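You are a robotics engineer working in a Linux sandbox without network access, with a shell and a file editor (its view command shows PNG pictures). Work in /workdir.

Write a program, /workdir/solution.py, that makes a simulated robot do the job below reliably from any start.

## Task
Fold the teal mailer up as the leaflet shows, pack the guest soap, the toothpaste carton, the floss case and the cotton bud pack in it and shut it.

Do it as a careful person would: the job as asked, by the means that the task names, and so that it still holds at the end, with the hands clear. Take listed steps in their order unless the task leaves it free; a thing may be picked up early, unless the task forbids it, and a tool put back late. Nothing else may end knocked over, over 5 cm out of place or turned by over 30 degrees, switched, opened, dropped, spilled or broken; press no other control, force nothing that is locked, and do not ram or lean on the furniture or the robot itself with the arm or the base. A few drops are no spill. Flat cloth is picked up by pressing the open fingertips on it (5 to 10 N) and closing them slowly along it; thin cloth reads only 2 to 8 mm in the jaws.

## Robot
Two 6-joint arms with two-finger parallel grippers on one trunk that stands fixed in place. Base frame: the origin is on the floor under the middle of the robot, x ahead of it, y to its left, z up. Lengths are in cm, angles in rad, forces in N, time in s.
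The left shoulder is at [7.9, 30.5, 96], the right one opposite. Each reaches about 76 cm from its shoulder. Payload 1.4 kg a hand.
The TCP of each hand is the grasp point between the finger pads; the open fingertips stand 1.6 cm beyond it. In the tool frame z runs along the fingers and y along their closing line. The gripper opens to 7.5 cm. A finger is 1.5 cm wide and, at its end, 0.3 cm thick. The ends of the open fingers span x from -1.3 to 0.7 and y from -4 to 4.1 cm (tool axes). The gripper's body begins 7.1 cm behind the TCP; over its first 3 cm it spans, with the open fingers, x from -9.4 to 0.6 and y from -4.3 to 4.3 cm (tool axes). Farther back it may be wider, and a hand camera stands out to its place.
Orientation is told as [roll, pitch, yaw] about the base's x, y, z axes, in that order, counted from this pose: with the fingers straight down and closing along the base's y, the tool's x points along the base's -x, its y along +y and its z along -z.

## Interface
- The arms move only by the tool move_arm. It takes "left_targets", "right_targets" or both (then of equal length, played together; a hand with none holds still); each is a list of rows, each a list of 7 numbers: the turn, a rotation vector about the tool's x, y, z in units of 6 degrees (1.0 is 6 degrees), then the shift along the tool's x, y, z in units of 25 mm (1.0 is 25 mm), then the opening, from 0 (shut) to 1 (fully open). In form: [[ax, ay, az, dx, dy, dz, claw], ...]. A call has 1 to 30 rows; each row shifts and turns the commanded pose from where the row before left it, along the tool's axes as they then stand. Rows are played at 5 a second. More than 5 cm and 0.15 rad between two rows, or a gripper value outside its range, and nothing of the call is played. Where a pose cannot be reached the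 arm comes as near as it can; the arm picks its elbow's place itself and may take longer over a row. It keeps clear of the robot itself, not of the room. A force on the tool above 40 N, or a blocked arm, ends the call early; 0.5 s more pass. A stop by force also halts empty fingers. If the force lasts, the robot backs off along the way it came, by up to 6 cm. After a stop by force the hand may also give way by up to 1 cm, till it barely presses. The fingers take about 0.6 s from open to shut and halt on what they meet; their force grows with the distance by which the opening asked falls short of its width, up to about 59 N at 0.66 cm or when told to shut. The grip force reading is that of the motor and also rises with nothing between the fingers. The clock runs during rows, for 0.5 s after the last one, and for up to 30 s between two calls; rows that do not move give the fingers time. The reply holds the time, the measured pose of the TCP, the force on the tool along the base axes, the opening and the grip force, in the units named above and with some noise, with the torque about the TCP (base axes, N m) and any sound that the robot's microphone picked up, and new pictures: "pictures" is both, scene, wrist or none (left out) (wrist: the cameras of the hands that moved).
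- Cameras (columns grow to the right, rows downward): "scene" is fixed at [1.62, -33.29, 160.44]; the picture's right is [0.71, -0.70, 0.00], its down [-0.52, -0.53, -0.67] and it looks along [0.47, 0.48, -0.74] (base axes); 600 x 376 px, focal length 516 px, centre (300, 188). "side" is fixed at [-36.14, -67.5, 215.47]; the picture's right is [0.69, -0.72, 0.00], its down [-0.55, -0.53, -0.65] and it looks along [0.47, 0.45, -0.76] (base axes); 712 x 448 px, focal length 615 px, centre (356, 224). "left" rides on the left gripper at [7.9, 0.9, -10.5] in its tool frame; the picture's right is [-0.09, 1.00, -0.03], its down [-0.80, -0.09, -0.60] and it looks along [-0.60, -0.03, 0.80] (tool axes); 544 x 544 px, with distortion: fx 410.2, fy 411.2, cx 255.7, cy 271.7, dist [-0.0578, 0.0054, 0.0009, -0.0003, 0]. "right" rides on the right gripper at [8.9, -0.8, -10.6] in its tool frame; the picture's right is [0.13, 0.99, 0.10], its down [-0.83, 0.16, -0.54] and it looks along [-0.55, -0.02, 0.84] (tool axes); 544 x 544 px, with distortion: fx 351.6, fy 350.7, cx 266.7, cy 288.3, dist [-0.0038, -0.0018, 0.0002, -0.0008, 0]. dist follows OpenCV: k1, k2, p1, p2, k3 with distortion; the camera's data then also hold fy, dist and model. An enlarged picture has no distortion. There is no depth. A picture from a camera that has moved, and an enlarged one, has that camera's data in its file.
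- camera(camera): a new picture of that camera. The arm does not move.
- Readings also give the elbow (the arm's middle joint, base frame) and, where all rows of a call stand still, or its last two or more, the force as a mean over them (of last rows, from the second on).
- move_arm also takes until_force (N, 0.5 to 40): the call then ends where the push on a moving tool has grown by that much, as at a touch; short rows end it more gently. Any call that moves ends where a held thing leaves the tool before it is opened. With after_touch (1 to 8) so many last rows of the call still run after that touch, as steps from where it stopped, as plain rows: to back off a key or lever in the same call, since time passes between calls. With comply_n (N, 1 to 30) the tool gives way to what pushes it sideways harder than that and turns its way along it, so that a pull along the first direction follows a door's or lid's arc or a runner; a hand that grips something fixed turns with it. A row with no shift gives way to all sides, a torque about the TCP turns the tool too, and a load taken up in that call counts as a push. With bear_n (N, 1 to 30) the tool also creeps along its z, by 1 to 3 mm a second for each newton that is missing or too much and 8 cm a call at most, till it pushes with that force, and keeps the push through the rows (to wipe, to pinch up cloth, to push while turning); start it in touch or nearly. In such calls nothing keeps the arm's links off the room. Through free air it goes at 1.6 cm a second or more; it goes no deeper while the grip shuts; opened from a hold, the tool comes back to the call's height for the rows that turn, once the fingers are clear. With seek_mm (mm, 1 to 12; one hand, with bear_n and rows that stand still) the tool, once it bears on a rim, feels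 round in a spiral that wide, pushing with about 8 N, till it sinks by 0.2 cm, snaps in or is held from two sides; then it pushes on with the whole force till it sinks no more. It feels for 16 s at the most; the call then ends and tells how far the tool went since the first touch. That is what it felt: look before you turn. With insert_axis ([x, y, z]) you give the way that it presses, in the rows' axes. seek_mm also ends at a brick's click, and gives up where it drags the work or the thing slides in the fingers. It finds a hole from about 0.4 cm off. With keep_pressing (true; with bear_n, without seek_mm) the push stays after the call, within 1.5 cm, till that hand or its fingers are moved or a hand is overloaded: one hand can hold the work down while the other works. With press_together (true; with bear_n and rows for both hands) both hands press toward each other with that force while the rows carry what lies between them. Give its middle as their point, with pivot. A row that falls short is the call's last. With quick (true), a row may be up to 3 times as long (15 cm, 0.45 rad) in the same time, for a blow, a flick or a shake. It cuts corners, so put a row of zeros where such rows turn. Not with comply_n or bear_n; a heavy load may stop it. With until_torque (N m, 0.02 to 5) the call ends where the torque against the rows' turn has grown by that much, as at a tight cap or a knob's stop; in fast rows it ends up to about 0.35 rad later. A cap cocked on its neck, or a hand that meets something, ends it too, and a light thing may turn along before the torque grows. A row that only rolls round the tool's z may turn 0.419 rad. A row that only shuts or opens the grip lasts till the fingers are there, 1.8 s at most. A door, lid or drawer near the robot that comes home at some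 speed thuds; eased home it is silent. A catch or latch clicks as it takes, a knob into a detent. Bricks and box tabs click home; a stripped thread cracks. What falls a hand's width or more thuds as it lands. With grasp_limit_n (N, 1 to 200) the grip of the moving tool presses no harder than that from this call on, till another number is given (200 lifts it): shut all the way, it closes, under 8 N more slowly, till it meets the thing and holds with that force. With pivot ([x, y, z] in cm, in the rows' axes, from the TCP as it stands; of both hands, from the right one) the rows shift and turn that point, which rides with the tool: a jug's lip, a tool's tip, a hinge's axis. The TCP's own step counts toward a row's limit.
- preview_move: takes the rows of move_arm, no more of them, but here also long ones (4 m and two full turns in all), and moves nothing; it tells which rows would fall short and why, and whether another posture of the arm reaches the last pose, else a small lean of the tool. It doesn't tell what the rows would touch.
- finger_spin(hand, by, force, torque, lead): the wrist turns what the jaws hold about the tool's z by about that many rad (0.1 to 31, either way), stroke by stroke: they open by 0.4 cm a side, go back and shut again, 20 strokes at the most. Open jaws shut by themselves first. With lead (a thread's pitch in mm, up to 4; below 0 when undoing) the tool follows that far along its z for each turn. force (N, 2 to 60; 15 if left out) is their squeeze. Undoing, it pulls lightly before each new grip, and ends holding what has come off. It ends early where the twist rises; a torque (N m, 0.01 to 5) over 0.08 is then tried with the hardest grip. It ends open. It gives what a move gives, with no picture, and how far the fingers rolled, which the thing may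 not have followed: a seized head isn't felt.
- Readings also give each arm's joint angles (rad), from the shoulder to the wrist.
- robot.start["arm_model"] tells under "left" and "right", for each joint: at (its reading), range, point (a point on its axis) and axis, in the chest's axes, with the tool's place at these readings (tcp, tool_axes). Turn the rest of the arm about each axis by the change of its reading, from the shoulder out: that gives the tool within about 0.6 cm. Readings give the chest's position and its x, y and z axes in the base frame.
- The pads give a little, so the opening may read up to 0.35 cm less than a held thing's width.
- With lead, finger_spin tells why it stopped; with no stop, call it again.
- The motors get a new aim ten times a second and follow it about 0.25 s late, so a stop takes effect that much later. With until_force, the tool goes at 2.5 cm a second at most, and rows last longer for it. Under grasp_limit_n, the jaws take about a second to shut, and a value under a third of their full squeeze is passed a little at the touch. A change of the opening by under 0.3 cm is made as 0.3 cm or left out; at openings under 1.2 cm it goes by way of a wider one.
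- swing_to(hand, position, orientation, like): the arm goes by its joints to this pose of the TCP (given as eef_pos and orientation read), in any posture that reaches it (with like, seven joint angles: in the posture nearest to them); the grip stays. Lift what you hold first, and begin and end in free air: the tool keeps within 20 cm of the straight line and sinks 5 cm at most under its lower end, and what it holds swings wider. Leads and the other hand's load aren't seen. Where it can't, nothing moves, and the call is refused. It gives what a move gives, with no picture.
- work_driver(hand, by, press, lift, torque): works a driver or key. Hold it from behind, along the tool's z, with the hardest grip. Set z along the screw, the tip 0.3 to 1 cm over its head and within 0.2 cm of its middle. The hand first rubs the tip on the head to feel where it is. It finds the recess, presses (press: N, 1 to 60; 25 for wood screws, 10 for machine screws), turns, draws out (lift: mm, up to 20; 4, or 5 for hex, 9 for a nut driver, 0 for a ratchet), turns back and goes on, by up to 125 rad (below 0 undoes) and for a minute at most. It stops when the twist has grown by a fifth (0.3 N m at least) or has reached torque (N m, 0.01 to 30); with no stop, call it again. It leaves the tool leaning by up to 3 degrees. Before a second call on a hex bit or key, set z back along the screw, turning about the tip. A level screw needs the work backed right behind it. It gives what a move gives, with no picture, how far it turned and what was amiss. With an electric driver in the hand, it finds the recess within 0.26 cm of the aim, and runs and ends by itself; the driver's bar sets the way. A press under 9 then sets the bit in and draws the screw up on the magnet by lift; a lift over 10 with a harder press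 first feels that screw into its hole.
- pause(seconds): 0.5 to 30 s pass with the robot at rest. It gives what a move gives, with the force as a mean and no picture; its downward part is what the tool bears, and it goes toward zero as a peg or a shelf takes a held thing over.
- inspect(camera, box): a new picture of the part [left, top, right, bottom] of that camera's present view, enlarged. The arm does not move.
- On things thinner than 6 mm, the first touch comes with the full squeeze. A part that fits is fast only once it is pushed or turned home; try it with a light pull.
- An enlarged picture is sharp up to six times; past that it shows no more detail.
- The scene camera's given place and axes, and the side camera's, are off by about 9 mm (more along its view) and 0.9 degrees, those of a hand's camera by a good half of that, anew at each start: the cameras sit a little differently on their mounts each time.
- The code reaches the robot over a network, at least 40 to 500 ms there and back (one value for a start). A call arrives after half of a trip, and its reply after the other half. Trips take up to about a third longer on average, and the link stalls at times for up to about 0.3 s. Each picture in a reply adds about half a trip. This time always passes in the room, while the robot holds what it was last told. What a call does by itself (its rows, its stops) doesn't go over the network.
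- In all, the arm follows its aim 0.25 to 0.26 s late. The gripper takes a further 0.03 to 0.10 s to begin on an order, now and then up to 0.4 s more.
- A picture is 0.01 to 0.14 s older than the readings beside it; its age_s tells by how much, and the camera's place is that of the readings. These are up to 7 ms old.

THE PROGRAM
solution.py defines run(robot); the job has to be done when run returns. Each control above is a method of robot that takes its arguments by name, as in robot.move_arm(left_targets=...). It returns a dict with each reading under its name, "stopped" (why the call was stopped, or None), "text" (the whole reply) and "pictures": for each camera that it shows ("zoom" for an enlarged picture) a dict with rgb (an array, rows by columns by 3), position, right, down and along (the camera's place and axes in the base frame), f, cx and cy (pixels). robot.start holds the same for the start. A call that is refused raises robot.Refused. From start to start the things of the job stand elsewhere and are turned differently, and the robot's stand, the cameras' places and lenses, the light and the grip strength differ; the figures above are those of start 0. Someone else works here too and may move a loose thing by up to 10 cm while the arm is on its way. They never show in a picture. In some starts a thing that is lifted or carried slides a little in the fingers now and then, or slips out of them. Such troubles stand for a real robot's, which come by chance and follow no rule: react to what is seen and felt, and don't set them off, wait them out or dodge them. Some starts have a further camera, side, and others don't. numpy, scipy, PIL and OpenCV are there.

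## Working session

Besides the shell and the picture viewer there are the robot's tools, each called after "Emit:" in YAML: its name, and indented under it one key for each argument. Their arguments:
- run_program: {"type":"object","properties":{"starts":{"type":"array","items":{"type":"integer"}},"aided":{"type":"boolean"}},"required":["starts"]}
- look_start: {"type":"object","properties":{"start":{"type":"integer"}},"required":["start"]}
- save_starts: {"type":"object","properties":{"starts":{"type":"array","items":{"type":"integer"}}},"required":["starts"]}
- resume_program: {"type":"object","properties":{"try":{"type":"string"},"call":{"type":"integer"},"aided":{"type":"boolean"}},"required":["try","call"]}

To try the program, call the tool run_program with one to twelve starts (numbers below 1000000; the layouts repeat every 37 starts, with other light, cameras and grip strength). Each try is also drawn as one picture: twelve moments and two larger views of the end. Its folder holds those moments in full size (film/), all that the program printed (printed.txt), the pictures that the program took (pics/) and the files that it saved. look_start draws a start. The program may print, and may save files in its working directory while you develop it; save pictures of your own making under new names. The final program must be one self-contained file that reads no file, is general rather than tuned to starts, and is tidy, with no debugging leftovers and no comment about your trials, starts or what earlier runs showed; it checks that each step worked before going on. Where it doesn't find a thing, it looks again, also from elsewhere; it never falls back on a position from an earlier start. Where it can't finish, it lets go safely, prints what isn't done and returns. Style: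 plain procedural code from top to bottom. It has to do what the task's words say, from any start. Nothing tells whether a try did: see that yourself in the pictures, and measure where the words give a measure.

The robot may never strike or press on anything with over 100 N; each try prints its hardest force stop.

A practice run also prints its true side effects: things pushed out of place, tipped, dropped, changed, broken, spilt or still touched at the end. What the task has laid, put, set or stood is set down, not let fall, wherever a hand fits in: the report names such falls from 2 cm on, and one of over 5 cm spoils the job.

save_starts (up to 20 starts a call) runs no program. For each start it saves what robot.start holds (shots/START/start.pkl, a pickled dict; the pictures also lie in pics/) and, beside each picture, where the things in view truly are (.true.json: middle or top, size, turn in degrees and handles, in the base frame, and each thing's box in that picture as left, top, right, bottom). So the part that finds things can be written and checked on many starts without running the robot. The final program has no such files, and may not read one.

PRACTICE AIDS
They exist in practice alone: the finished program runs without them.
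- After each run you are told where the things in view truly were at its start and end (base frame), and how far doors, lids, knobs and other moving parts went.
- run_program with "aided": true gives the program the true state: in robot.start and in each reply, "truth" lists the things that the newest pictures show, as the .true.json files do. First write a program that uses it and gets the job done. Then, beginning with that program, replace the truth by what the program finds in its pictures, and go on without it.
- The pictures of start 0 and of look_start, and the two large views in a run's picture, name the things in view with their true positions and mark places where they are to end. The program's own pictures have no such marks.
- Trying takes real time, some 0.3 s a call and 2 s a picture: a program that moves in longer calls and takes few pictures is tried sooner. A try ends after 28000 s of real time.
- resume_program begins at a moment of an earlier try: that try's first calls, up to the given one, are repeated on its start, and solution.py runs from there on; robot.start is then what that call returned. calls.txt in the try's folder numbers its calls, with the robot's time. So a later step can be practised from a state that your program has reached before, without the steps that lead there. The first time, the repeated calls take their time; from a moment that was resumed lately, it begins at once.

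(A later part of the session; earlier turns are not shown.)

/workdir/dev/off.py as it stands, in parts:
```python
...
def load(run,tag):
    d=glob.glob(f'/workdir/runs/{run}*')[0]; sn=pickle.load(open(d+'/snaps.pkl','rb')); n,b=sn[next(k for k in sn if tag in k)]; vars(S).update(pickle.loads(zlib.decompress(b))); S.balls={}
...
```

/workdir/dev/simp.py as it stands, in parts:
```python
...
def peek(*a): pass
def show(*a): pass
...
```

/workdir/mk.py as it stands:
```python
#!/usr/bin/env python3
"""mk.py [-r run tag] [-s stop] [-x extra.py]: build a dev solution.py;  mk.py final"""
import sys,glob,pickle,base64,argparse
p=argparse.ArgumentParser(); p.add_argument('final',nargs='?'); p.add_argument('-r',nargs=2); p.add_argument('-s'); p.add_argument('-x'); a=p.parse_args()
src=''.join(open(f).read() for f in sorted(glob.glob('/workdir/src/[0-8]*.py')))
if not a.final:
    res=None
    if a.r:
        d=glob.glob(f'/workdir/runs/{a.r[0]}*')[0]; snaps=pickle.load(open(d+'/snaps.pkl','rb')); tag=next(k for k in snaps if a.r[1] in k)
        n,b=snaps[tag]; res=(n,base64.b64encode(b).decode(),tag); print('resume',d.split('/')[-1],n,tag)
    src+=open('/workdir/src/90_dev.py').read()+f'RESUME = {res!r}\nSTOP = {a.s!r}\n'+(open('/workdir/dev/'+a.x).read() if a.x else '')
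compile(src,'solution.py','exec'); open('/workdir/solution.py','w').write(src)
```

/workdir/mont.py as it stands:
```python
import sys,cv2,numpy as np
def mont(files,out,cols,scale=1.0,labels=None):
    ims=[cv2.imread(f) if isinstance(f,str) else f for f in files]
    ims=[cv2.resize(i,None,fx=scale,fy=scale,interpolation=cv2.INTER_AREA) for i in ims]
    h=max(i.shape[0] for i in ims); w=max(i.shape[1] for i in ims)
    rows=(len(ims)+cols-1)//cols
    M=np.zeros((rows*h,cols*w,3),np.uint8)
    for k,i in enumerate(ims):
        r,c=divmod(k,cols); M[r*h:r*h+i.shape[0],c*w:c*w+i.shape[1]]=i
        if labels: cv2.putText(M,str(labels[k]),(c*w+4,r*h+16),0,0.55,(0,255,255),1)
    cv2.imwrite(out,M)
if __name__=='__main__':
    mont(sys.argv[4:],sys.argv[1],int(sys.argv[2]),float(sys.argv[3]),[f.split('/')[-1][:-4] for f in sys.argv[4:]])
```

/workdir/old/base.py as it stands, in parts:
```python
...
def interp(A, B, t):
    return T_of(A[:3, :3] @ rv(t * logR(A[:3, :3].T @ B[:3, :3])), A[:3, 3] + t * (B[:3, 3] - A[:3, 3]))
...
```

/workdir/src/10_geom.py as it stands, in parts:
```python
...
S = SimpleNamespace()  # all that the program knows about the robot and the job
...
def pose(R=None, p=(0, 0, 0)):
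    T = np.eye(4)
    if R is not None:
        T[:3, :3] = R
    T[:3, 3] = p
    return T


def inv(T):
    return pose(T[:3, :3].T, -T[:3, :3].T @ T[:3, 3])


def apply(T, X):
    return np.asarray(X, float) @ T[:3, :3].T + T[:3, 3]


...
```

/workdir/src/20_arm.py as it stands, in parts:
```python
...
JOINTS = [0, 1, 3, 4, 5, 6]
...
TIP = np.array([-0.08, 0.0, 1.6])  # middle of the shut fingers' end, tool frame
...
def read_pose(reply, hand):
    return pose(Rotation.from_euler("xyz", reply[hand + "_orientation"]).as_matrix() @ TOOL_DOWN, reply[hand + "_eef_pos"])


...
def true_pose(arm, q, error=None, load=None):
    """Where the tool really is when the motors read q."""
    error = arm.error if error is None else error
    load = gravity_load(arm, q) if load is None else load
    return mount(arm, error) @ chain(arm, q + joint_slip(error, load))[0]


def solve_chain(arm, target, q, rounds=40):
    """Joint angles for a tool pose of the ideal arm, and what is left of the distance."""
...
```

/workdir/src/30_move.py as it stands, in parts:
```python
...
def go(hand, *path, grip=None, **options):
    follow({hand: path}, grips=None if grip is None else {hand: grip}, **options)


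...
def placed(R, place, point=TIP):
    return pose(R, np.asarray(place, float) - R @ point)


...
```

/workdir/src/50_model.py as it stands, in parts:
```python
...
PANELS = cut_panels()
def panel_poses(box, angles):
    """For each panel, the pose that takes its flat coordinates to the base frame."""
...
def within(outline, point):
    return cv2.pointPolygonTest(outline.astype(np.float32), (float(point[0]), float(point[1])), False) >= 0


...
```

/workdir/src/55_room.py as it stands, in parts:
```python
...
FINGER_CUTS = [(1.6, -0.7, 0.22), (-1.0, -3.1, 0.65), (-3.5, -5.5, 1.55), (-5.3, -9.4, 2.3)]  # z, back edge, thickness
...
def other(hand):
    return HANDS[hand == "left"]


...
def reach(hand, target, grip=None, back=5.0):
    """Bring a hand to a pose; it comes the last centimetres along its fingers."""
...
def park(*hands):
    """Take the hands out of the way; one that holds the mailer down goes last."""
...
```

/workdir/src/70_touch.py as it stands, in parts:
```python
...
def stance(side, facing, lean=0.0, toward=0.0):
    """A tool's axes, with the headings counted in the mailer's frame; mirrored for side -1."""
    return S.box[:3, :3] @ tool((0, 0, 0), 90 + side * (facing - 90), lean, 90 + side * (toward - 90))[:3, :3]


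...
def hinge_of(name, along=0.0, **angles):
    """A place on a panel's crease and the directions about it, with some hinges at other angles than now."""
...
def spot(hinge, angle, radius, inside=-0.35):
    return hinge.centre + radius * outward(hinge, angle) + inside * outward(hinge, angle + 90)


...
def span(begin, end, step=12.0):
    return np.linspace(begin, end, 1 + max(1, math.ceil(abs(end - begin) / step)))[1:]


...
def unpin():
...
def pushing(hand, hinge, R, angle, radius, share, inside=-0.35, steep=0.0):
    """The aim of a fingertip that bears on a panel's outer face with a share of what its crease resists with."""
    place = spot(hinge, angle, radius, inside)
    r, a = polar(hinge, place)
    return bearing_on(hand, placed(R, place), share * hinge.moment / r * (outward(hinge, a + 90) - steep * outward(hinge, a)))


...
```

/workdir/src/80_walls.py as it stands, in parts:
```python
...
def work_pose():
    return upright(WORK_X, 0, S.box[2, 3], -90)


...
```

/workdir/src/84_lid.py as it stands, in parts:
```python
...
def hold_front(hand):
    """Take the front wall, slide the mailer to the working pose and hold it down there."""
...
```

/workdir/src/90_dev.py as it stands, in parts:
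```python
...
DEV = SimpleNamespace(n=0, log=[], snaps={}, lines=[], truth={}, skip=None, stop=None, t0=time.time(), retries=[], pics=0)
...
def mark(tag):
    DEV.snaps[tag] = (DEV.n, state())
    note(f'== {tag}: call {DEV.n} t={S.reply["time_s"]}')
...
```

```bash
cd /workdir && sed -n '/pack the cotton/,$p' runs/083_start48/log.txt | cut -c1-260; echo; sed -n '/fold the front wall/,/fold the right back/p' runs/083_start46/log.txt | cut -c1-260; echo; sed -n '/fold the right wing/,/crease the lid/p' runs/083_start39/log.txt | cut -c1-260;  echo; sed -n '/fold the right wing/,/crease the lid/p' runs/083_start52/log.txt | cut -c1-260; echo; sed -n '/lift the right side/,/pack the tooth/p' runs/083_start42/log.txt | cut -c1-260; sed -n 90,130p src/90_dev.py
```

```text
== pack the cotton bud pack#1: call 607 t=1432.8
   look[609-612] lesisc q0.55 at 43.9,1.6,-85 moved 0.1,-0.0,0 err -0.0,-0.0,0 Rrim=90/94 Linner=90/86
   sight[614] True bud 32.7,43.3,-14 err -0.1,0.5,1
   look[626-629] lesisc q0.56 at 44.1,1.6,-84 moved -0.0,0.2,1 err -0.0,-0.0,1 Rrim=90/94 Linner=90/86
   sight[630] True bud 47.9,-1.7,-84 err 0.4,0.0,-0
== fold the right wing#1: call 630 t=1483.6
   look[636-637] sisc q0.60 at 41.9,0.0,-89 moved -0.0,0.9,1 err -0.1,-0.2,1 Rrim=89/93 Rinner=90/86 Linner=90/87
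   look[644-645] risi q0.51 at 42.0,0.4,-89 moved -0.3,0.1,-0 err 0.0,0.1,1 Rrim=89/93 Rwing=93/94 Linner=90/87
== fold the left wing#1: call 645 t=1521.2
   look[655-656] sisc q0.60 at 41.7,-0.2,-90 moved 0.2,0.7,0 err -0.0,-0.1,0 Rrim=89/93 Rinner=89/86 Linner=90/87
   look[663-665] lele q0.16 at 41.8,0.2,-89 moved -0.3,0.1,1 err 0.1,0.1,1 lid=-36/3 Rrim=89/93 Rinner=90/86 Lwing=78/1
== fold the left wing#2: call 665 t=1574.6
  FAILED 678 Failed('the mailer is not seen as it should be') ['fold_wing:2193', 'hold_front:2187', 'look:2400', 'look:1179']
   look[687-688] sisc q0.59 at 41.6,-0.3,-90 moved 0.3,0.6,0 err -0.0,-0.1,0 lid=-2 flap=70 Rwing=95 Lwing=2
== fold the left wing#3: call 688 t=1624.7
   look[695-696] sisc q0.58 at 41.6,-0.2,-90 moved 0.2,0.6,-0 err 0.0,-0.2,1 lid=-2 Rrim=89/93 Linner=90/87 Lwing=1
   look[703-703] le q0.41 at 42.0,-0.1,-90 moved -0.1,0.4,1 err 0.4,-0.0,1 lid=-5 Rrim=89/93 Lwing=91/94
== crease the lid#1: call 703 t=1667.7
   look[712-715] scsiri q0.26 at 41.5,0.1,-90 moved -0.2,-0.4,-1 err -0.0,0.2,1 lid=-5/-3
   look[722-724] scrisi q0.39 at 41.4,0.1,-90 moved 0.1,-0.1,-0 err -0.1,0.1,1 lid=49/49
== tuck the flap in#1: call 724 t=1721.3
   peek[729] lead ([40.1, -0.4, 74.6], -91.0, 0) Lrim=93 Lwing=94 Linner=87 lid=52
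   peek[733] lead ([40.1, -0.4, 74.6], -91.0, 0) Lrim=93 Lwing=94 flap=86 Linner=87 lid=58
   peek[737] lead ([40.2, -0.4, 74.6], -90.0, 0) Lrim=93 Lwing=94 flap=109 Linner=87 lid=60
   peek[740] lead ([40.2, -0.4, 74.6], -90.0, 0) Lrim=93 Lwing=94 flap=112 Linner=86 lid=71
   peek[744] lead ([40.2, -0.4, 74.6], -90.0, 0) Lrim=93 flap=109 Lwing=94 Linner=86 lid=75
   peek[748] lead ([40.2, -0.4, 74.6], -90.0, 0) Lrim=93 flap=102 Lwing=94 Linner=86 lid=70
   peek[752] lead ([40.2, -0.4, 74.6], -90.0, 0) Lrim=93 flap=95 Lwing=94 Linner=86 lid=85
   look[754-755] ri q0.46 at 41.9,-0.1,-90 moved 0.2,0.4,0 err 0.2,-0.0,-0 lid=84/84 flap=86/95
== shut the lid#1: call 755 t=1769.4
   look[765-768] risisc q0.54 at 41.7,-0.1,-90 moved -0.0,-0.1,0 err 0.1,-0.0,0 lid=91/91 flap=85/88 Rrim=89/93 Rwing=76/94

== fold the front wall#1: call 304 t=602.3
   look[311-312] sisc q0.63 at 40.9,-6.1,-2 moved -0.1,-0.1,-0 err 0.1,0.1,-0 front=6/7
   pressed to 150 r 4.5
   look[334-337] sirisc q0.65 at 41.0,-5.8,-2 moved 0.0,0.3,0 err -0.0,0.1,0 front=87/88 RfrontE=-13 LfrontE=-14/-14
== turn the mailer#1: call 337 t=674.0
  FAILED 340 Failed('there is no clear way for the left arm') ['turn_box:1926', 'park:669', 'travel:625']
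   look[350-351] scsi q0.63 at 41.0,-5.9,-2 moved 0.0,-0.1,0 err -0.0,0.0,0 front=88 back=82 lid=-19 flap=69 RfrontE=-14 RbackE=-13 LfrontE=-13/-14 LbackE=-13
== turn the mailer#2: call 351 t=704.3
   look[352-353] sisc q0.64 at 41.0,-5.9,-2 moved -0.0,0.0,0 err -0.0,0.0,0 
   look[361-364] risisc q0.60 at 40.8,-0.9,-71 moved -0.3,-0.1,1 err -0.0,0.1,1 
== turn the mailer#3: call 364 t=730.5
   look[366-367] sisc q0.62 at 40.9,-1.0,-72 moved 0.1,0.1,-0 err 0.1,0.0,0 
   look[376-379] lescsi q0.58 at 41.2,0.0,-90 moved -0.0,0.2,0 err 0.1,0.2,0 
== fold the right back ear#1: call 379 t=762.3

== fold the right wing#1: call 633 t=1268.8
   look[640-641] scsi q0.53 at 41.8,0.5,-89 moved -0.5,0.8,1 err 0.1,0.4,0 Rinner=91/86
   look[648-648] ri q0.42 at 41.9,0.1,-89 moved 0.4,0.1,-1 err 0.2,0.0,-0 Rwing=90/95
== fold the left wing#1: call 648 t=1311.8
   look[658-659] scsi q0.56 at 41.6,0.4,-90 moved -0.4,0.6,-0 err 0.1,0.5,-0 Rinner=91/86
   look[666-667] lesi q0.53 at 41.5,-0.2,-90 moved 0.6,-0.0,-0 err 0.0,-0.1,-0 Rinner=91/86 Lwing=88/89
== fold the left wing#2: call 667 t=1355.3
   look[677-678] scsi q0.55 at 41.4,0.4,-91 moved -0.4,0.4,-1 err 0.1,0.5,-1 Rinner=91/86
   look[685-686] lesi q0.52 at 41.4,-0.2,-91 moved 0.6,-0.0,-0 err 0.1,-0.1,-1 Rinner=91/86 Lwing=104/103
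== crease the lid#1: call 686 t=1399.9

== fold the right wing#1: call 623 t=1302.8
   look[629-630] scsi q0.53 at 41.6,0.2,-89 moved -0.2,0.6,1 err 0.2,0.1,0 Rinner=91/86
   look[637-637] ri q0.41 at 41.8,0.2,-89 moved -0.0,0.2,-1 err 0.3,0.1,-0 Rwing=89/94
== fold the right wing#2: call 637 t=1336.0
   look[647-648] scsi q0.51 at 41.6,0.1,-89 moved -0.1,0.6,1 err 0.2,0.1,1 Rinner=91/86
   look[655-655] ri q0.39 at 41.8,0.1,-90 moved 0.0,0.1,-1 err 0.4,0.1,0 Rwing=98/103
== fold the left wing#1: call 655 t=1381.3
   look[665-666] scsi q0.55 at 41.6,0.2,-90 moved -0.2,0.6,0 err 0.2,0.2,0 Rinner=91/86
   look[673-674] lesc q0.54 at 41.8,0.1,-90 moved 0.1,0.2,-0 err 0.4,0.1,0 Rinner=91/86 Lwing=92/94
== crease the lid#1: call 674 t=1425.5

== lift the right side#1: call 438 t=950.1
   look[445-446] scsi q0.48 at 42.1,0.3,-86 moved 0.3,-0.1,-0 err 0.1,-0.2,-0 Lrim=90/94 Linner=90/86
   prise 46
   look[466-468] risisc q0.50 at 42.0,0.3,-86 moved -0.0,-0.0,-0 err 0.0,-0.2,-0 Lrim=90/94 Linner=90/86
== lock the right side#1: call 468 t=1000.2
  ~~ 480 click, click
   look[484-486] risc q0.43 at 42.3,0.9,-86 moved -0.6,0.3,0 err 0.2,0.2,-0 Router=89 Rrim=83 Rinner=59/99 Lrim=90/94 Linner=90/86
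== pack the guest soap#1: call 491 t=1051.7
   look[496-499] lescsi q0.52 at 42.1,0.6,-86 moved 0.3,-0.3,1 err -0.0,-0.0,0 Lrim=90/94 Linner=90/86
   sight[501] True soap 49.9,40.9,0 err 0.0,0.6,-0
   look[513-516] lescsi q0.53 at 42.2,0.6,-86 moved 0.1,0.1,-0 err 0.1,-0.0,0 Rrim=90/80 Lrim=90/94 Linner=90/86
   sight[517] True soap 44.6,5.0,-86 err 0.1,-0.0,0
== pack the toothpaste carton#1: call 517 t=1098.8
def look_around(real):
    if not DEV.skip: real()
class Stop(BaseException): pass
@wrapped
def insist(real, what, done, step, *arguments, **k):
    if DEV.skip and DEV.skip != what: return
    DEV.skip, count = None, [0]
    def counted(*a):
        count[0] += 1; mark(f'{what}#{count[0]}')
        if STOP and STOP in f'{what}#{count[0]}': raise Stop
        if count[0] > 1 and not any(w in what for w in ('straight', 'raise the lid', 'turn the')): DEV.retries.append(what)
        try: step(*a)
        except Exception as e:
            note('  FAILED', DEV.n, repr(e), [f'{f.name}:{f.lineno}' for f in traceback.extract_tb(e.__traceback__) if f.name != '<lambda>'][1:]); raise
    real(what, done, counted, *arguments, **k)
@wrapped
def run(real, robot):
    try: real(robot)
    except Stop: pass
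    except Exception: note(traceback.format_exc()[-1200:]); print(DEV.lines[-1][-300:])
    finally:
        print('calls', DEV.n, 'pics', DEV.pics, 'real', round(time.time() - DEV.t0), 'retries', DEV.retries)
        open('log.txt', 'w').write('\n'.join(DEV.lines) + '\n'); pickle.dump(DEV.log, open('log.pkl', 'wb')); pickle.dump(DEV.snaps, open('snaps.pkl', 'wb'))
def show(hand, tag=''):
    T, A = where(hand), aimed(hand); t = apply(T, TIP)
    note(f'   {tag} {hand[0]} tip', apply(inv(S.box), t) + [0, 0, HALF], 'lag', S.box[:3, :3].T @ (t - apply(A, TIP)), 'F', S.box[:3, :3].T @ S.reply[hand + '_ft_force'], 'w', width(hand))
def peek(tag='', cam='scene', at=(0, 3, 3), size=20):
    DEV.truth = {}; take_view(cam, apply(S.box, at), size); m = DEV.truth.get('teal mailer')
    note(f'   peek[{DEV.n}] {tag}', m and (m['centre'], m['yaw'], m['tilt']), brief({k: round(v) for k, v in true_angles().items() if abs(v - S.angles[k]) > 2}))
def mt(x, y, z, facing, lean=0, toward=0, point=TIP):
    y0 = yaw_of(S.box); return tool(at(x, y, z), facing + y0, lean, toward + y0, point)
```

```bash
cd /workdir && cat dev/trace.py dev/pics.py; python3 dev/trace.py 083_start48 left 655 666; python3 dev/trace.py 083_start48 left 696 703; python3 - <<'E'
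import pickle
L=pickle.load(open('/workdir/runs/083_start48/log.pkl','rb'))
for e in L:
    if 'look' in e and e['n']>620: print(e['n'],{k:round(v) for k,v in e['look']['angles'].items() if k in('lid','flap','left wing','right wing')},{k[12:]:x['now'] for k,x in e['look']['truth'].items() if 'now' in x and ('lid' in k or 'flap' in k)})
E
```

```text
exec(open('/workdir/dev/off.py').read())
d=sorted(glob.glob(f'/workdir/runs/{sys.argv[1]}*'))[-1]; L=pickle.load(open(d+'/log.pkl','rb'))
h=sys.argv[2]; a,b=int(sys.argv[3]),int(sys.argv[4])
sts=[e for e in L if 'state' in e]
for e in L:
    if not a<=e['n']<=b or e['name'] not in('move_arm','pause'): continue
    st=pickle.loads(zlib.decompress(([x for x in sts if x['n']>=e['n']] or sts[-1:])[0]['state'])); arm=st['arm'][h]; r=e['last']; B=st['box']
    q=solve_chain(arm,read_pose(r,h),np.array(r[h+'_joint angles'])[JOINTS])[0]
    T,A=true_pose(arm,q),true_pose(arm,e['aim'][h]); t=apply(T,TIP)
    print(e['n'],e['by'].split('>',1)[-1][-30:],'tip',apply(inv(B),t)+[0,0,HALF],'lag',B[:3,:3].T@(t-apply(A,TIP)),'F',(B[:3,:3].T@r[h+'_ft_force']).round(),'w',r[h+'_gripper_width'])
"""pics.py RUN cols scale n n n-n ... [o]: montage; o overlays the fitted edges"""
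exec(open('/workdir/dev/off.py').read())
sys.path.insert(0,'/workdir')
from mont import mont
ims=[];lab=[]; run_=sys.argv[1]; cache={}
for a in sys.argv[4:]:
    if a=='o': continue
    if ':' in a: run_,a=a.split(':')
    L=cache.get(run_) or cache.setdefault(run_,pickle.load(open(sorted(glob.glob(f'/workdir/runs/{run_}*'))[-1]+'/log.pkl','rb')))
    lo,hi=int(a.split('-')[0]),int(a.split('-')[-1])
    for e in L:
      if lo<=e['n']<=hi:
        for c,p in (e['reply'].get('pictures') or {}).items():
            im=cv2.imdecode(p['png'],1)[...,::-1].astype(np.float32); im=np.ascontiguousarray(np.clip(im*min(2.2,215/np.percentile(im,98)),0,255).astype(np.uint8))
            ims.append(im); lab.append(f"{run_}:{e['n']} {c}")
mont(ims,'/workdir/m.png',int(sys.argv[2]),float(sys.argv[3]),lab)
657 fold_wing>reach>travel tip [-16.21  10.72  12.01] lag [-0.08  0.21  0.12] F [ 2. -5. -0.] w 0.0
658 fold_wing>reach>go tip [-13.62  10.82  10.2 ] lag [-0.09  0.31 -0.19] F [ 0.  3. -0.] w 0.0
659 fold_wing>go tip [-6.19  8.13 13.79] lag [-0.24  0.98  0.97] F [-2. -1.  1.] w 0.0
660 fold_wing>go tip [-5.59 10.21 11.83] lag [-0.08  0.76  1.02] F [-1. -0.  0.] w 0.0
661 fold_wing>go tip [-11.48   4.63  13.21] lag [0.27 0.46 0.4 ] F [ 1. -2.  1.] w 0.0
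662 fold_wing>withdraw>go tip [-15.52   4.14  15.2 ] lag [ 0.25  0.16 -0.5 ] F [-1.  3. -1.] w 0.0
664 ng>look>look>stand_over>travel tip [-11.94 -10.56  30.5 ] lag [0.18 0.24 0.07] F [-0.  2. -0.] w 0.0
666 fold_wing>unpin>let_go>go tip [-11.7   -9.9   30.49] lag [0.18 0.24 0.06] F [-0. -0.  0.] w 0.0
697 fold_wing>reach>travel tip [-16.11   8.17  13.49] lag [ 0.05 -0.06  0.03] F [ 1. -2.  0.] w 0.0
698 fold_wing>reach>go tip [-13.52   8.51  11.98] lag [0.04 0.27 0.02] F [-0.  1. -0.] w 0.0
699 fold_wing>go tip [-5.86  4.34 12.97] lag [ 0.01 -0.38 -0.32] F [-1. -1.  0.] w 0.0
700 fold_wing>go tip [-5.14  6.86 12.29] lag [ 0.21 -0.82 -0.41] F [-0. -2.  0.] w 0.0
701 fold_wing>go tip [-11.47   1.72  11.4 ] lag [ 0.28  0.2  -0.02] F [ 1. -2. -1.] w 0.0
702 fold_wing>withdraw>go tip [-15.56   1.14  13.57] lag [ 0.18  0.06 -0.36] F [ 2. -1. -1.] w 0.0
629 {'lid': -26, 'flap': 75, 'right wing': 0, 'left wing': 0} {'tuck flap': 75.8, 'left lid wing': 0.0, 'lid': -26.2}
637 {'lid': -26, 'flap': 75, 'right wing': 0, 'left wing': 0} {'right lid wing': 94.4, 'lid': -40.3, 'tuck flap': 75.8}
645 {'lid': -28, 'flap': 75, 'right wing': 93, 'left wing': 1} {'right lid wing': 94.4, 'lid': -26.8, 'tuck flap': 75.7}
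656 {'lid': -28, 'flap': 75, 'right wing': 93, 'left wing': 1} {'left lid wing': 1.4, 'lid': 16.3, 'tuck flap': 75.6, 'right lid wing': 94.3}
665 {'lid': -36, 'flap': 91, 'right wing': 93, 'left wing': 78} {'left lid wing': 1.4, 'right lid wing': 94.3, 'lid': 2.5, 'tuck flap': 75.8}
688 {'lid': -2, 'flap': 70, 'right wing': 95, 'left wing': 2} {'right lid wing': 94.3, 'tuck flap': 70.7, 'lid': -2.8}
696 {'lid': -2, 'flap': 70, 'right wing': 94, 'left wing': 1} {'right lid wing': 94.3, 'left lid wing': 94.1, 'lid': -14.0, 'tuck flap': 70.6}
703 {'lid': -5, 'flap': 70, 'right wing': 95, 'left wing': 91} {'left lid wing': 94.1, 'right lid wing': 94.3, 'tuck flap': 70.6, 'lid': -2.9}
715 {'lid': -5, 'flap': 72, 'right wing': 93, 'left wing': 91} {'left lid wing': 94.1, 'lid': 49.3, 'tuck flap': 70.7, 'right lid wing': 94.3}
724 {'lid': 49, 'flap': 71, 'right wing': 93, 'left wing': 91} {'left lid wing': 94.1, 'tuck flap': 72.9, 'lid': 51.5, 'right lid wing': 94.2}
755 {'lid': 84, 'flap': 86, 'right wing': 95, 'left wing': 91} {'left lid wing': 94.0, 'lid': 91.4, 'tuck flap': 88.1, 'right lid wing': 94.2}
768 {'lid': 91, 'flap': 85, 'right wing': 76, 'left wing': 92} {'lid': 91.4, 'right lid wing': 94.2, 'tuck flap': 88.1}
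```

```bash
cd /workdir && cat dev/tt.py | head -20; cat > dev/wing.py <<'E'
import pickle,glob,sys
for d in sorted(glob.glob(f'/workdir/runs/{sys.argv[1]}')):
    L=pickle.load(open(d+'/log.pkl','rb')); out=[]; prev=None
    for e in L:
        if 'fold_wing' in e['by'] and 'hold_front' not in e['by'] and 'unpin' not in e['by'] and 'park' not in e['by'] and 'look' not in e['by']:
            t={x['name'][12:]:x['now'] for x in e['reply'].get('truth') or [] if 'now' in x}
            if prev and e['n']>prev+1: out.append('\n     ')
            prev=e['n']; f=lambda k:'%.0f'%t[k] if k in t else '?'
            out.append(f"{f('lid')}:{f('right lid wing')}/{f('left lid wing')}")
    print(d.split('start')[1].ljust(4),' '.join(out))
E
python3 dev/wing.py '08[23]*'; python3 dev/pics.py 083_start48 3 0.8 655-656 663-665
```

```text
"""tt.py GLOB: thing vision on logged views"""
exec(open('/workdir/dev/cs.py').read().split("\nif __name")[0])
_ft=fit_thing
def fit_thing(*a):
    r=_ft(*a); CAND.append(r); return r
def judge(views,name,area,T):
    global CAND
    CAND=[]; spot_thing(views,name,area); CAND=[(c*on_map(area,X[None,:3,3])[0],X) for c,X in CAND]
    d=lambda X:np.linalg.norm((X-T)[:2,3])
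    good=max([c for c in CAND if d(c[1])<2],key=lambda c:c[0],default=(-1,None)); bad=max([c for c in CAND if d(c[1])>=2],key=lambda c:c[0],default=(-1,T))
    return good[0],bad[0],bad[1][:2,3].round(),(d(good[1]),math.remainder(yaw_of(good[1])-yaw_of(T),symmetry(name))) if good[1] is not None else (9,0)
R={}
for d in sorted(glob.glob(f'/workdir/runs/{sys.argv[1]}')):
    S.table_tones={}; L=pickle.load(open(d+'/log.pkl','rb')); s=d.split('start')[1]; first=[e for e in L if 'state' in e and 'look_around>find_things' in e['by']]
    k=next((i for i,e in enumerate(first) if i and list(first[i-1]['reply']['pictures'])[0] in HANDS and list(e['reply']['pictures'])[0] not in HANDS),len(first))
    views=[view_of(e) for e in first[:k]]; TT={}
    for e in first[:k]: TT|=true_things(e)
    map_table(views); jobs=[('find',views,n,search_area(),T) for n,T in TT.items()]
    def report(kind,n,r,tag=''):
        R.setdefault((kind,n),[]).append(r)
10   ?:0/? ?:0/? -30:143/? -36:172/? ?:94/? ?:94/? 
      ?:?/0 ?:?/0 -30:?/138 -35:?/172 ?:?/94 ?:?/94
12   ?:0/? ?:0/? -27:147/? -35:172/? ?:95/? ?:95/? 
      ?:?/0 ?:?/0 -27:?/143 -33:?/172 ?:?/94 ?:?/94
13   ?:0/? ?:0/? -27:145/? -34:172/? ?:95/? ?:95/? 
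      ?:?/-1 ?:?/-1 -27:?/142 -33:?/172 ?:?/95 ?:?/95
15   ?:0/? ?:0/? -28:147/? -36:172/? ?:95/? ?:95/? 
      ?:?/-1 ?:?/-1 -28:?/137 -34:?/172 ?:?/93 ?:?/93
18   ?:0/? ?:0/? -27:144/? -33:172/? ?:94/? ?:94/? 
      ?:?/0 ?:?/0 -27:?/140 -33:?/172 ?:?/94 ?:?/94
3    ?:0/? ?:0/? -26:145/? -32:172/? ?:95/? ?:95/? 
      ?:?/0 ?:?/0 -26:?/142 -32:?/172 ?:?/94 ?:?/94
37   ?:0/? ?:0/? -28:145/? -35:172/? ?:95/? ?:95/? 
      ?:?/0 ?:?/0 -28:?/142 -33:?/172 ?:?/94 ?:?/94
38   ?:0/? ?:0/? -26:145/? -33:172/? ?:95/? ?:95/? 
      ?:?/0 ?:?/0 -27:?/139 -33:?/172 ?:?/94 ?:?/94
41   ?:0/? ?:0/? -28:144/? -34:172/? ?:94/? ?:94/? 
      ?:?/0 ?:?/0 12:?/10 15:?/10 ?:?/8 ?:?/5 
      ?:94/5 ?:?/5 -8:?/146 -13:?/172 ?:?/93 ?:?/93
6    ?:0/? ?:0/? -35:149/? -44:172/? ?:95/? ?:95/? 
      ?:?/0 ?:?/0 -34:?/132 -42:?/164 ?:?/88 ?:?/88 
      ?:?/88 ?:?/88 -41:?/172 -41:?/172 ?:?/103 ?:?/103
7    ?:0/? ?:0/? -33:144/? -39:172/? ?:94/? ?:94/? 
      ?:?/0 ?:?/0 -33:?/138 -37:?/171 ?:?/92 ?:?/92
8    ?:0/? ?:0/? -27:142/? -34:172/? ?:94/? ?:94/? 
      ?:?/0 ?:?/0 -29:?/135 -36:?/172 ?:?/94 ?:?/94
39   ?:0/? ?:0/? -28:150/? -35:172/? ?:95/? ?:95/? 
      ?:?/0 ?:?/0 -30:?/131 -36:?/166 ?:?/89 ?:?/89 
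      ?:?/89 ?:?/89 -35:?/172 -35:?/172 ?:?/103 ?:?/103
40   ?:0/? ?:0/? -26:141/? -31:172/? ?:93/? ?:93/? 
      ?:?/0 ?:?/0 -26:?/141 -30:?/172 ?:?/93 ?:?/93
42   ?:0/? ?:0/? -32:144/? -40:172/? ?:94/? ?:94/? 
      ?:?/0 ?:?/0 -32:?/142 -37:?/172 ?:?/94 ?:?/94
43   ?:0/? ?:0/? -25:148/? -32:172/? ?:95/? ?:95/? 
      ?:?/0 ?:?/0 -25:?/141 -31:?/172 ?:?/95 ?:?/95
46   ?:0/? ?:0/? -28:144/? -35:172/? ?:94/? ?:94/? 
      ?:?/-0 ?:?/-0 -28:?/142 -34:?/172 ?:?/94 ?:?/94
48   ?:0/? ?:0/? -34:140/? -40:172/? ?:94/? ?:94/? 
      ?:?/0 ?:?/0 13:?/7 16:?/8 ?:?/5 ?:94/1 
      ?:94/1 ?:?/1 -9:?/146 -14:?/172 ?:?/94 ?:?/94
50   ?:0/? ?:0/? -27:144/? -34:172/? ?:94/? ?:94/? 
      ?:?/0 ?:?/0 -28:?/144 -35:?/172 ?:?/94 ?:?/94
51   ?:0/? ?:0/? -29:140/? -35:172/? ?:94/? ?:94/? 
      ?:?/0 ?:?/0 -29:?/144 -35:?/172 ?:?/94 ?:?/94
52   ?:0/? ?:0/? -31:143/? -37:172/? ?:94/? ?:94/? 
      ?:94/? ?:94/? -38:172/? -38:172/? ?:104/? ?:103/? 
      ?:?/0 ?:?/0 -30:?/140 -35:?/172 ?:?/94 ?:?/94
53   ?:0/? ?:0/? -34:138/? -39:172/? ?:93/? ?:93/? 
      ?:?/0 ?:?/0 -32:?/141 -38:?/172 ?:?/93 ?:?/93
54   ?:0/? ?:0/? -28:144/? -36:172/? ?:94/? ?:94/? 
      ?:?/0 ?:?/0 -29:?/145 -37:?/172 ?:?/95 ?:?/95
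56   ?:0/? ?:0/? -26:143/? -32:172/? ?:94/? ?:94/? 
      ?:?/0 ?:?/0 -26:?/140 -32:?/172 ?:?/93 ?:?/93
```

View /workdir/m.png

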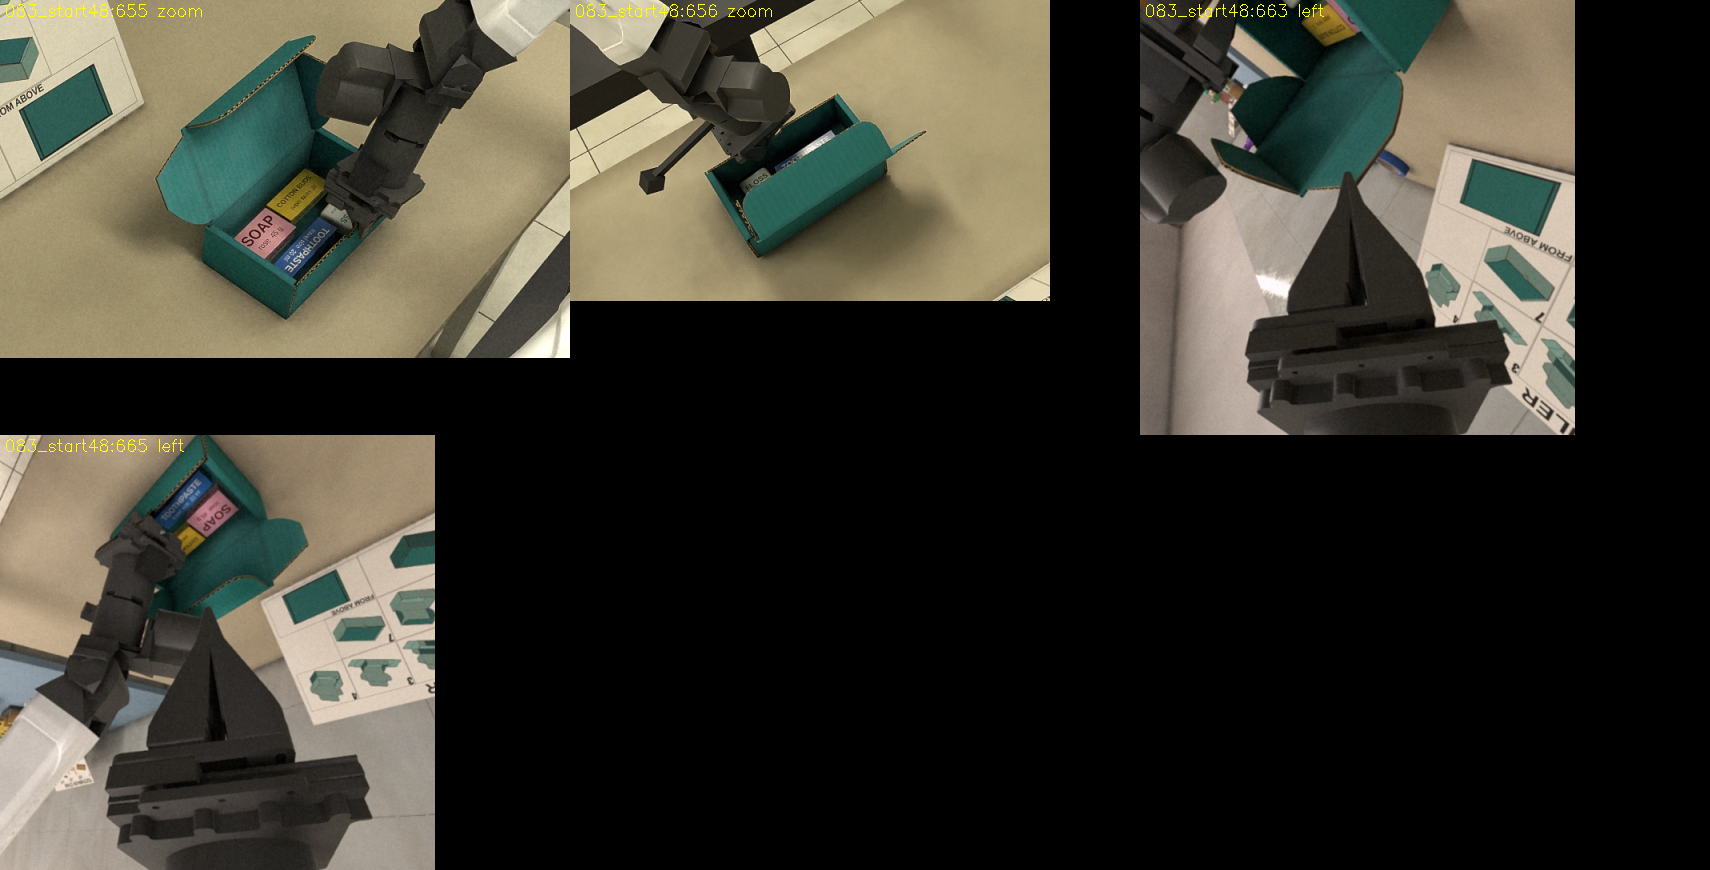

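```bash
cd /workdir && cat > /tmp/t3.py <<'E'
exec(open('/workdir/dev/off.py').read())
load('083_start48','fold the left wing#1')
S.box=work_pose()
hand='left'; name,side='left wing',-1; lid=S.angles['lid']
def hinge(a): return hinge_of(name, 17.8, lid=lid + np.interp(a, (0, 12, 60, 90, 150), (0, 12, 12, 4, -11)))
def axes(a): return stance(side, *[np.interp(a, (40, 165), pair) for pair in ((135, 60), (60, 60), (180, 133))])
for a in (0,12,24,36,60,90,120,150,172):
    T=placed(axes(a),spot(hinge(a),a,4.3,-0.6))
    P=panel_poses(S.box,S.angles|{name:a,'lid':lid + np.interp(a, (0, 12, 60, 90, 150), (0, 12, 12, 4, -11))})[name]
    pts=[]
    for z in np.linspace(1.6,-3,24):
        back=np.interp(-z,[-c[0] for c in FINGER_CUTS],[c[1] for c in FINGER_CUTS]); th=np.interp(-z,[-c[0] for c in FINGER_CUTS],[c[2] for c in FINGER_CUTS])
        pts+=[(x,y,z) for x in (back,0.55) for y in (th,-th)]
    pts=np.array(pts); f=apply(inv(P)@T,pts); k=np.array([within(PANELS[name].outline,p) for p in f])
    i=np.flatnonzero(k)[np.argmax(f[k,2])]
    print(a,pts[i],f[i],' tip corners',f[:4].round(1).tolist())
# tip places at the start and true box
for d in sorted(glob.glob('/workdir/runs/08[23]*')):
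    L=pickle.load(open(d+'/log.pkl','rb')); out=[]
    sts=[e for e in L if 'state' in e]
    for e in L:
        if e['by'].endswith('fold_wing>reach>go'):
            st=pickle.loads(zlib.decompress([x for x in sts if x['n']>=e['n']][0]['state'])); h=other(st['pin'].hand); arm=st['arm'][h]; r=e['last']
            q=solve_chain(arm,read_pose(r,h),np.array(r[h+'_joint angles'])[JOINTS])[0]
            p=apply(inv(panel_poses(st['box'],st['angles']|{h+' wing':0})[h+' wing'])@true_pose(arm,q),TIP)
            out.append(f"{h[0]} lid {st['angles']['lid']:.0f} r {abs(p[0])-9.2:.1f} al {p[1]:.1f} in {p[2]:.1f}")
    print(d.split('start')[1],' | '.join(out))
E
python3 /tmp/t3.py
```

```text
0 [ 0.55 -0.39  0.6 ] [-14.45  17.77   0.2 ]  tip corners [[-13.4, 18.3, -1.0], [-13.2, 18.4, -0.6], [-13.8, 17.2, -0.6], [-13.6, 17.3, -0.2]]
12 [ 0.55 -0.35  0.8 ] [-14.43  17.83  -0.05]  tip corners [[-13.3, 18.2, -1.1], [-13.2, 18.4, -0.7], [-13.8, 17.2, -0.5], [-13.7, 17.4, -0.1]]
24 [ 0.55 -0.22  1.6 ] [-13.84  17.39  -0.2 ]  tip corners [[-13.2, 18.2, -1.0], [-13.2, 18.4, -0.6], [-13.8, 17.2, -0.6], [-13.8, 17.4, -0.2]]
36 [ 0.55 -0.22  1.6 ] [-13.92  17.39  -0.28]  tip corners [[-13.1, 18.2, -0.9], [-13.2, 18.4, -0.5], [-13.8, 17.2, -0.7], [-13.9, 17.4, -0.3]]
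60 [ 0.55 -0.22  1.6 ] [-13.99  17.42  -0.36]  tip corners [[-13.0, 18.2, -0.8], [-13.2, 18.4, -0.5], [-13.8, 17.2, -0.7], [-14.0, 17.4, -0.4]]
90 [ 0.55 -0.22  1.6 ] [-14.02  17.41  -0.47]  tip corners [[-13.0, 18.2, -0.7], [-13.3, 18.4, -0.5], [-13.7, 17.2, -0.7], [-14.0, 17.4, -0.5]]
120 [-0.7  -0.22  1.6 ] [-13.3   18.42  -0.51]  tip corners [[-13.0, 18.2, -0.6], [-13.3, 18.4, -0.5], [-13.7, 17.2, -0.7], [-14.0, 17.4, -0.6]]
150 [-0.7   0.22  1.6 ] [-12.94  18.12  -0.49]  tip corners [[-12.9, 18.1, -0.5], [-13.3, 18.4, -0.5], [-13.7, 17.2, -0.7], [-14.1, 17.5, -0.7]]
172 [-0.7   0.22  1.6 ] [-12.96  18.06  -0.32]  tip corners [[-13.0, 18.1, -0.3], [-13.2, 18.4, -0.5], [-13.8, 17.2, -0.7], [-14.0, 17.5, -0.9]]
10 r lid -24 r 4.5 al 18.0 in -2.2 | l lid -25 r 4.5 al 17.5 in -2.4
12 r lid -19 r 4.4 al 17.5 in -2.4 | l lid -22 r 4.3 al 17.5 in -2.4
13 r lid -20 r 4.2 al 17.8 in -2.4 | l lid -22 r 4.3 al 17.5 in -2.4
15 r lid -23 r 4.2 al 17.7 in -2.6 | l lid -23 r 4.5 al 17.6 in -2.6
18 r lid -21 r 4.5 al 18.0 in -2.3 | l lid -21 r 4.6 al 17.8 in -2.2
3 r lid -22 r 4.3 al 17.4 in -2.1 | l lid -22 r 4.4 al 18.1 in -2.3
37 r lid -20 r 4.6 al 17.6 in -2.5 | l lid -22 r 4.4 al 17.6 in -2.4
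38 r lid -19 r 4.7 al 17.4 in -2.4 | l lid -21 r 4.7 al 17.7 in -2.5
41 r lid -19 r 4.5 al 17.5 in -2.4 | l lid -21 r 4.4 al 17.8 in -2.7 | l lid 3 r 4.4 al 17.5 in -2.1
6 r lid -27 r 4.5 al 17.6 in -2.4 | l lid -29 r 4.5 al 17.5 in -2.1 | l lid -29 r 2.5 al 17.9 in 4.4
7 r lid -24 r 4.6 al 17.4 in -2.3 | l lid -25 r 4.2 al 17.7 in -2.5
8 r lid -21 r 4.7 al 17.5 in -2.2 | l lid -21 r 4.9 al 17.6 in -2.7
39 r lid -22 r 4.3 al 18.0 in -2.0 | l lid -24 r 4.9 al 17.4 in -2.5 | l lid -24 r 2.7 al 18.0 in 4.4
40 r lid -20 r 4.5 al 17.9 in -2.3 | l lid -21 r 4.6 al 18.2 in -2.1
42 r lid -24 r 4.3 al 17.4 in -2.5 | l lid -25 r 4.4 al 17.9 in -2.2
43 r lid -19 r 4.0 al 17.6 in -2.4 | l lid -20 r 4.4 al 17.6 in -2.3
46 r lid -22 r 4.5 al 17.7 in -2.2 | l lid -22 r 4.5 al 17.9 in -2.3
48 r lid -26 r 4.6 al 17.0 in -2.5 | l lid -28 r 4.4 al 17.8 in -2.5 | l lid -2 r 4.3 al 17.8 in -2.4
50 r lid -22 r 4.3 al 17.6 in -2.1 | l lid -24 r 4.6 al 17.8 in -2.2
51 r lid -23 r 4.6 al 17.3 in -2.4 | l lid -23 r 4.5 al 17.6 in -2.4
52 r lid -24 r 4.4 al 17.3 in -2.3 | r lid -25 r 2.1 al 17.7 in 4.7 | l lid -25 r 4.4 al 17.6 in -2.2
53 r lid -26 r 4.5 al 17.6 in -2.2 | l lid -27 r 4.5 al 18.1 in -1.9
54 r lid -22 r 4.3 al 17.4 in -2.4 | l lid -23 r 4.5 al 17.9 in -2.7
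56 r lid -20 r 4.2 al 17.7 in -2.4 | l lid -21 r 4.8 al 18.0 in -2.4
```

```bash
cd /workdir && cat > dev/x2.py <<'E'
def fold_wing(hand):
    unpin()
    park(hand)
    hold_front(other(hand))
    mark('wing ready')
    name, side = hand + " wing", -S.arm[hand].side
    angle, lid = S.angles[name], S.angles["lid"]
    def hinge(a):
        return hinge_of(name, 17.8, lid=lid + np.interp(a, (0, 12, 60, 90, 150), (0, 12, 12, 4, -11)))
    def axes(a):
        return stance(side, *[np.interp(a, (40, 165), pair) for pair in ((135, 60), (60, 60), (180, 133))])
    def aim(a, share):
        return pushing(hand, hinge(a), axes(a), a, 4.3, share, -0.6)
    reach(hand, placed(axes(angle), spot(hinge_of(name, 17.8), angle, 4.3, -2.2)), 0.0, 3)
    peek('reach','side',(-8,6,9),12)
    go(hand, aim(angle - 5, 0), pace=0.7)
    for a in span(angle, 178)[:7]:
        go(hand, aim(a, 1.1), pace=0.7); peek(f'a {a:.0f}','side',(-8,6,9),12); show(hand)
    print('\n'.join(DEV.lines[-18:]))
    raise Stop
E
./mk.py -r 083_start48 'fold the left wing#1' -x x2.py
```

```text
resume 083_start48 645 fold the left wing#1
```

Emit:
resume_program:
  try: "083_start48"
  call: 645
  aided: true

```text
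start 48: the program ran to its end; ended at 1573 s after 32 calls; force stops 0; side effects: kit box front is still touched; kit box left dust is still touched; picture: runs/084_start48/film.png
truly, at the start (base frame, cm): teal mailer middle [40.8, 15.2, 74.6], turned -96.0 degrees; guest soap middle [52.3, -12.4, 75.4], turned 160.0 degrees; teal mailer inside top [41.2, 15.1, 74.7], turned -96.0 degrees; toothpaste carton middle [52.0, 52.0, 75.4], turned 142.0 degrees; floss case middle [30.3, -14.5, 75.3], turned 41.0 degrees; cotton bud pack middle [31.4, 42.5, 75.3], turned -15.0 degrees; teal mailer left front ear middle [33.4, 28.7, 74.6], turned to -0.0 degrees (shut 90.0, open 0.0); teal mailer right front ear middle [30.6, 3.6, 74.6], turned to -0.0 degrees (shut 90.0, open 0.0); teal mailer front wall middle [31.9, 16.2, 74.6], turned to 0.0 degrees (shut 90.0, open 0.0); teal mailer right wall top middle [38.9, -1.5, 74.6], turned to 0.0 degrees (shut 90.0, open 0.0); teal mailer left outer wall middle [42.3, 28.5, 74.6], turned to -0.0 degrees (shut 90.0, open 0.0); teal mailer right outer wall middle [39.3, 1.9, 74.6], turned to -0.0 degrees (shut 90.0, open 0.0); teal mailer right inner wall middle [38.5, -4.8, 74.6], turned to 0.0 degrees (shut 90.0, open 0.0); teal mailer left wall top middle [42.7, 31.9, 74.6], turned to -0.0 degrees (shut 90.0, open 0.0); teal mailer left inner wall middle [43.0, 35.2, 74.6], turned to -0.0 degrees (shut 90.0, open 0.0); teal mailer left back ear middle [50.9, 26.7, 74.6], turned to 0.0 degrees (shut 90.0, open 0.0)
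truly, at the end (base frame, cm): teal mailer middle [40.3, -0.3, 74.8], turned -90.0 degrees; guest soap middle [42.6, 3.7, 76.0], turned -89.0 degrees; teal mailer inside top [40.7, -0.3, 75.0], turned -90.0 degrees; toothpaste carton middle [38.0, 2.2, 75.9], turned 92.0 degrees; floss case middle [37.9, -5.6, 75.7], turned 95.0 degrees; cotton bud pack middle [43.3, -4.1, 76.0], turned -90.0 degrees; teal mailer left lid wing middle [43.8, 11.1, 86.6], turned to 7.6 degrees (shut 90.0, open 0.0); teal mailer front wall middle [34.3, -0.3, 77.6], turned to 91.1 degrees (shut 90.0, open 0.0); teal mailer right front ear middle [36.9, -10.3, 77.5], turned to 89.5 degrees (shut 90.0, open 0.0); teal mailer right inner wall middle [40.1, -10.0, 77.9], turned to 85.9 degrees (shut 90.0, open 0.0); teal mailer right outer wall middle [40.1, -10.7, 77.9], turned to 89.6 degrees (shut 90.0, open 0.0); teal mailer left wall top middle [40.1, 9.7, 80.9], turned to 92.7 degrees (shut 90.0, open 0.0); teal mailer right wall top middle [40.0, -10.4, 80.9], turned to 93.4 degrees (shut 90.0, open 0.0); teal mailer left back ear middle [43.4, 9.7, 77.8], turned to 89.5 degrees (shut 90.0, open 0.0); teal mailer lid middle [44.1, -0.3, 86.6], turned to 14.0 degrees (shut 90.0, open 0.0); teal mailer right back ear middle [43.4, -10.4, 77.8], turned to 89.5 degrees (shut 90.0, open 0.0)
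truly, parts that move: teal mailer left front ear turns from 90 (shut) to 0 (open) degrees: -0 at the start, -25.8 to 171.9 on the way, 89.5 at the end; teal mailer right front ear turns from 90 (shut) to 0 (open) degrees: -0 at the start, -25.8 to 172 on the way, 89.5 at the end; teal mailer front wall turns from 90 (shut) to 0 (open) degrees: 0 at the start, 0 to 145.6 on the way, 91.1 at the end; teal mailer right wall top turns from 90 (shut) to 0 (open) degrees: 0 at the start, -0.2 to 98.7 on the way, 93.4 at the end; teal mailer left outer wall turns from 90 (shut) to 0 (open) degrees: -0 at the start, -0 to 90.4 on the way, 89.6 at the end; teal mailer right outer wall turns from 90 (shut) to 0 (open) degrees: -0 at the start, -0 to 90.5 on the way, 89.6 at the end; teal mailer right inner wall turns from 90 (shut) to 0 (open) degrees: 0 at the start, 0 to 110.8 on the way, 85.9 at the end; teal mailer left wall top turns from 90 (shut) to 0 (open) degrees: -0 at the start, -0.2 to 99.1 on the way, 92.7 at the end
== fold the left wing#1: call 648 t=1522.2
   look[658-659] sisc q0.60 at 41.7,-0.1,-90 moved 0.1,0.7,0 err -0.0,-0.2,0 Rrim=89/93 Linner=90/87
== wing ready: call 659 t=1548.3
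   peek[662] reach ([40.3, -0.3, 74.6], -90.0, 0) Rinner=86 Rrim=93 Lrim=93
   peek[665] a 13 ([40.3, -0.3, 74.7], -90.0, 2) Lwing=10 Rinner=86 Rrim=93 Lrim=93
    l tip [-13.39   6.72  11.8 ] lag [-0.28  0.85 -0.39] F [-1.48  3.51 -1.  ] w 0.0
   peek[667] a 24 ([40.3, -0.3, 74.8], -90.0, 2) Lwing=12 front=91 Rinner=86 Rrim=93 Lrim=93
    l tip [-13.31   6.19  12.  ] lag [-0.54  1.18 -0.5 ] F [-1.98  3.31 -1.2 ] w 0.0
   peek[669] a 36 ([40.3, -0.3, 74.8], -90.0, 3) Lwing=14 front=91 Rinner=86 Rrim=93 Lrim=93
    l tip [-12.94   5.79  12.27] lag [-0.63  1.52 -0.53] F [-0.87  5.4  -1.7 ] w 0.0
   peek[671] a 48 ([40.3, -0.3, 74.8], -90.0, 3) Lwing=14 front=91 Rinner=86 Rrim=93 Lrim=93
    l tip [-12.37   5.28  12.58] lag [-0.67  1.65 -0.44] F [-1.57  5.51  0.  ] w 0.0
   peek[673] a 60 ([40.3, -0.3, 74.8], -90.0, 2) Lwing=9 front=91 Rinner=86 Lrim=93 Rrim=93
    l tip [-11.48   4.7   13.07] lag [-0.48  1.57 -0.12] F [-0.88  4.5  -0.5 ] w 0.0
   peek[675] a 72 ([40.3, -0.3, 74.8], -90.0, 2) Lwing=8 front=91 Rinner=86 Lrim=93 Rrim=93
    l tip [-10.51   4.35  13.47] lag [-0.28  1.14  0.02] F [-0.97  5.61 -0.7 ] w 0.0
   peek[677] a 84 ([40.3, -0.3, 74.8], -90.0, 2) Lwing=8 front=91 Rinner=86 Lrim=93 Rrim=93 lid=14
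    l tip [-9.73  4.42 13.71] lag [-0.31  0.9   0.06] F [-0.27  5.6  -1.1 ] w 0.0
calls 677 pics 13 real 1067 retries []
```

```bash
cd /workdir && cat > dev/x2.py <<'E'
OFF=(0,0,0)
def fold_wing(hand):
    unpin()
    park(hand)
    hold_front(other(hand))
    mark('wing ready')
    name, side = hand + " wing", -S.arm[hand].side
    angle, lid = S.angles[name], S.angles["lid"]
    S.box=S.box@pose(p=OFF)
    def hinge(a):
        return hinge_of(name, np.interp(a, (40, 100), (17.0, 17.8)), lid=lid + np.interp(a, (0, 12, 25, 60, 90, 150), (0, 17, 17, 12, 4, -11)))
    def axes(a):
        return stance(side, *[np.interp(a, (40, 165), pair) for pair in ((135, 60), (60, 60), (180, 133))])
    def aim(a, share):
        return pushing(hand, hinge(a), axes(a), a, 4.3, share, -0.6)
    reach(hand, placed(axes(angle), spot(hinge_of(name, 17.4), angle, 4.3, -2.2)), 0.0, 3)
    go(hand, aim(angle - 5, 0), pace=0.7)
    S.angles['lid']=99
    for a in span(angle, 178)[:6]:
        go(hand, aim(a, 1.1), pace=0.7); peek(f'a {a:.0f}','side',(-4,6,9),16); show(hand)
    print('\n'.join(re.sub(r'[RL](inner|rim)=\d+','',l) for l in DEV.lines[-12:]))
    raise Stop
E
./mk.py -r 083_start48 'fold the left wing#1' -x x2.py
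```

```text
resume 083_start48 645 fold the left wing#1
```

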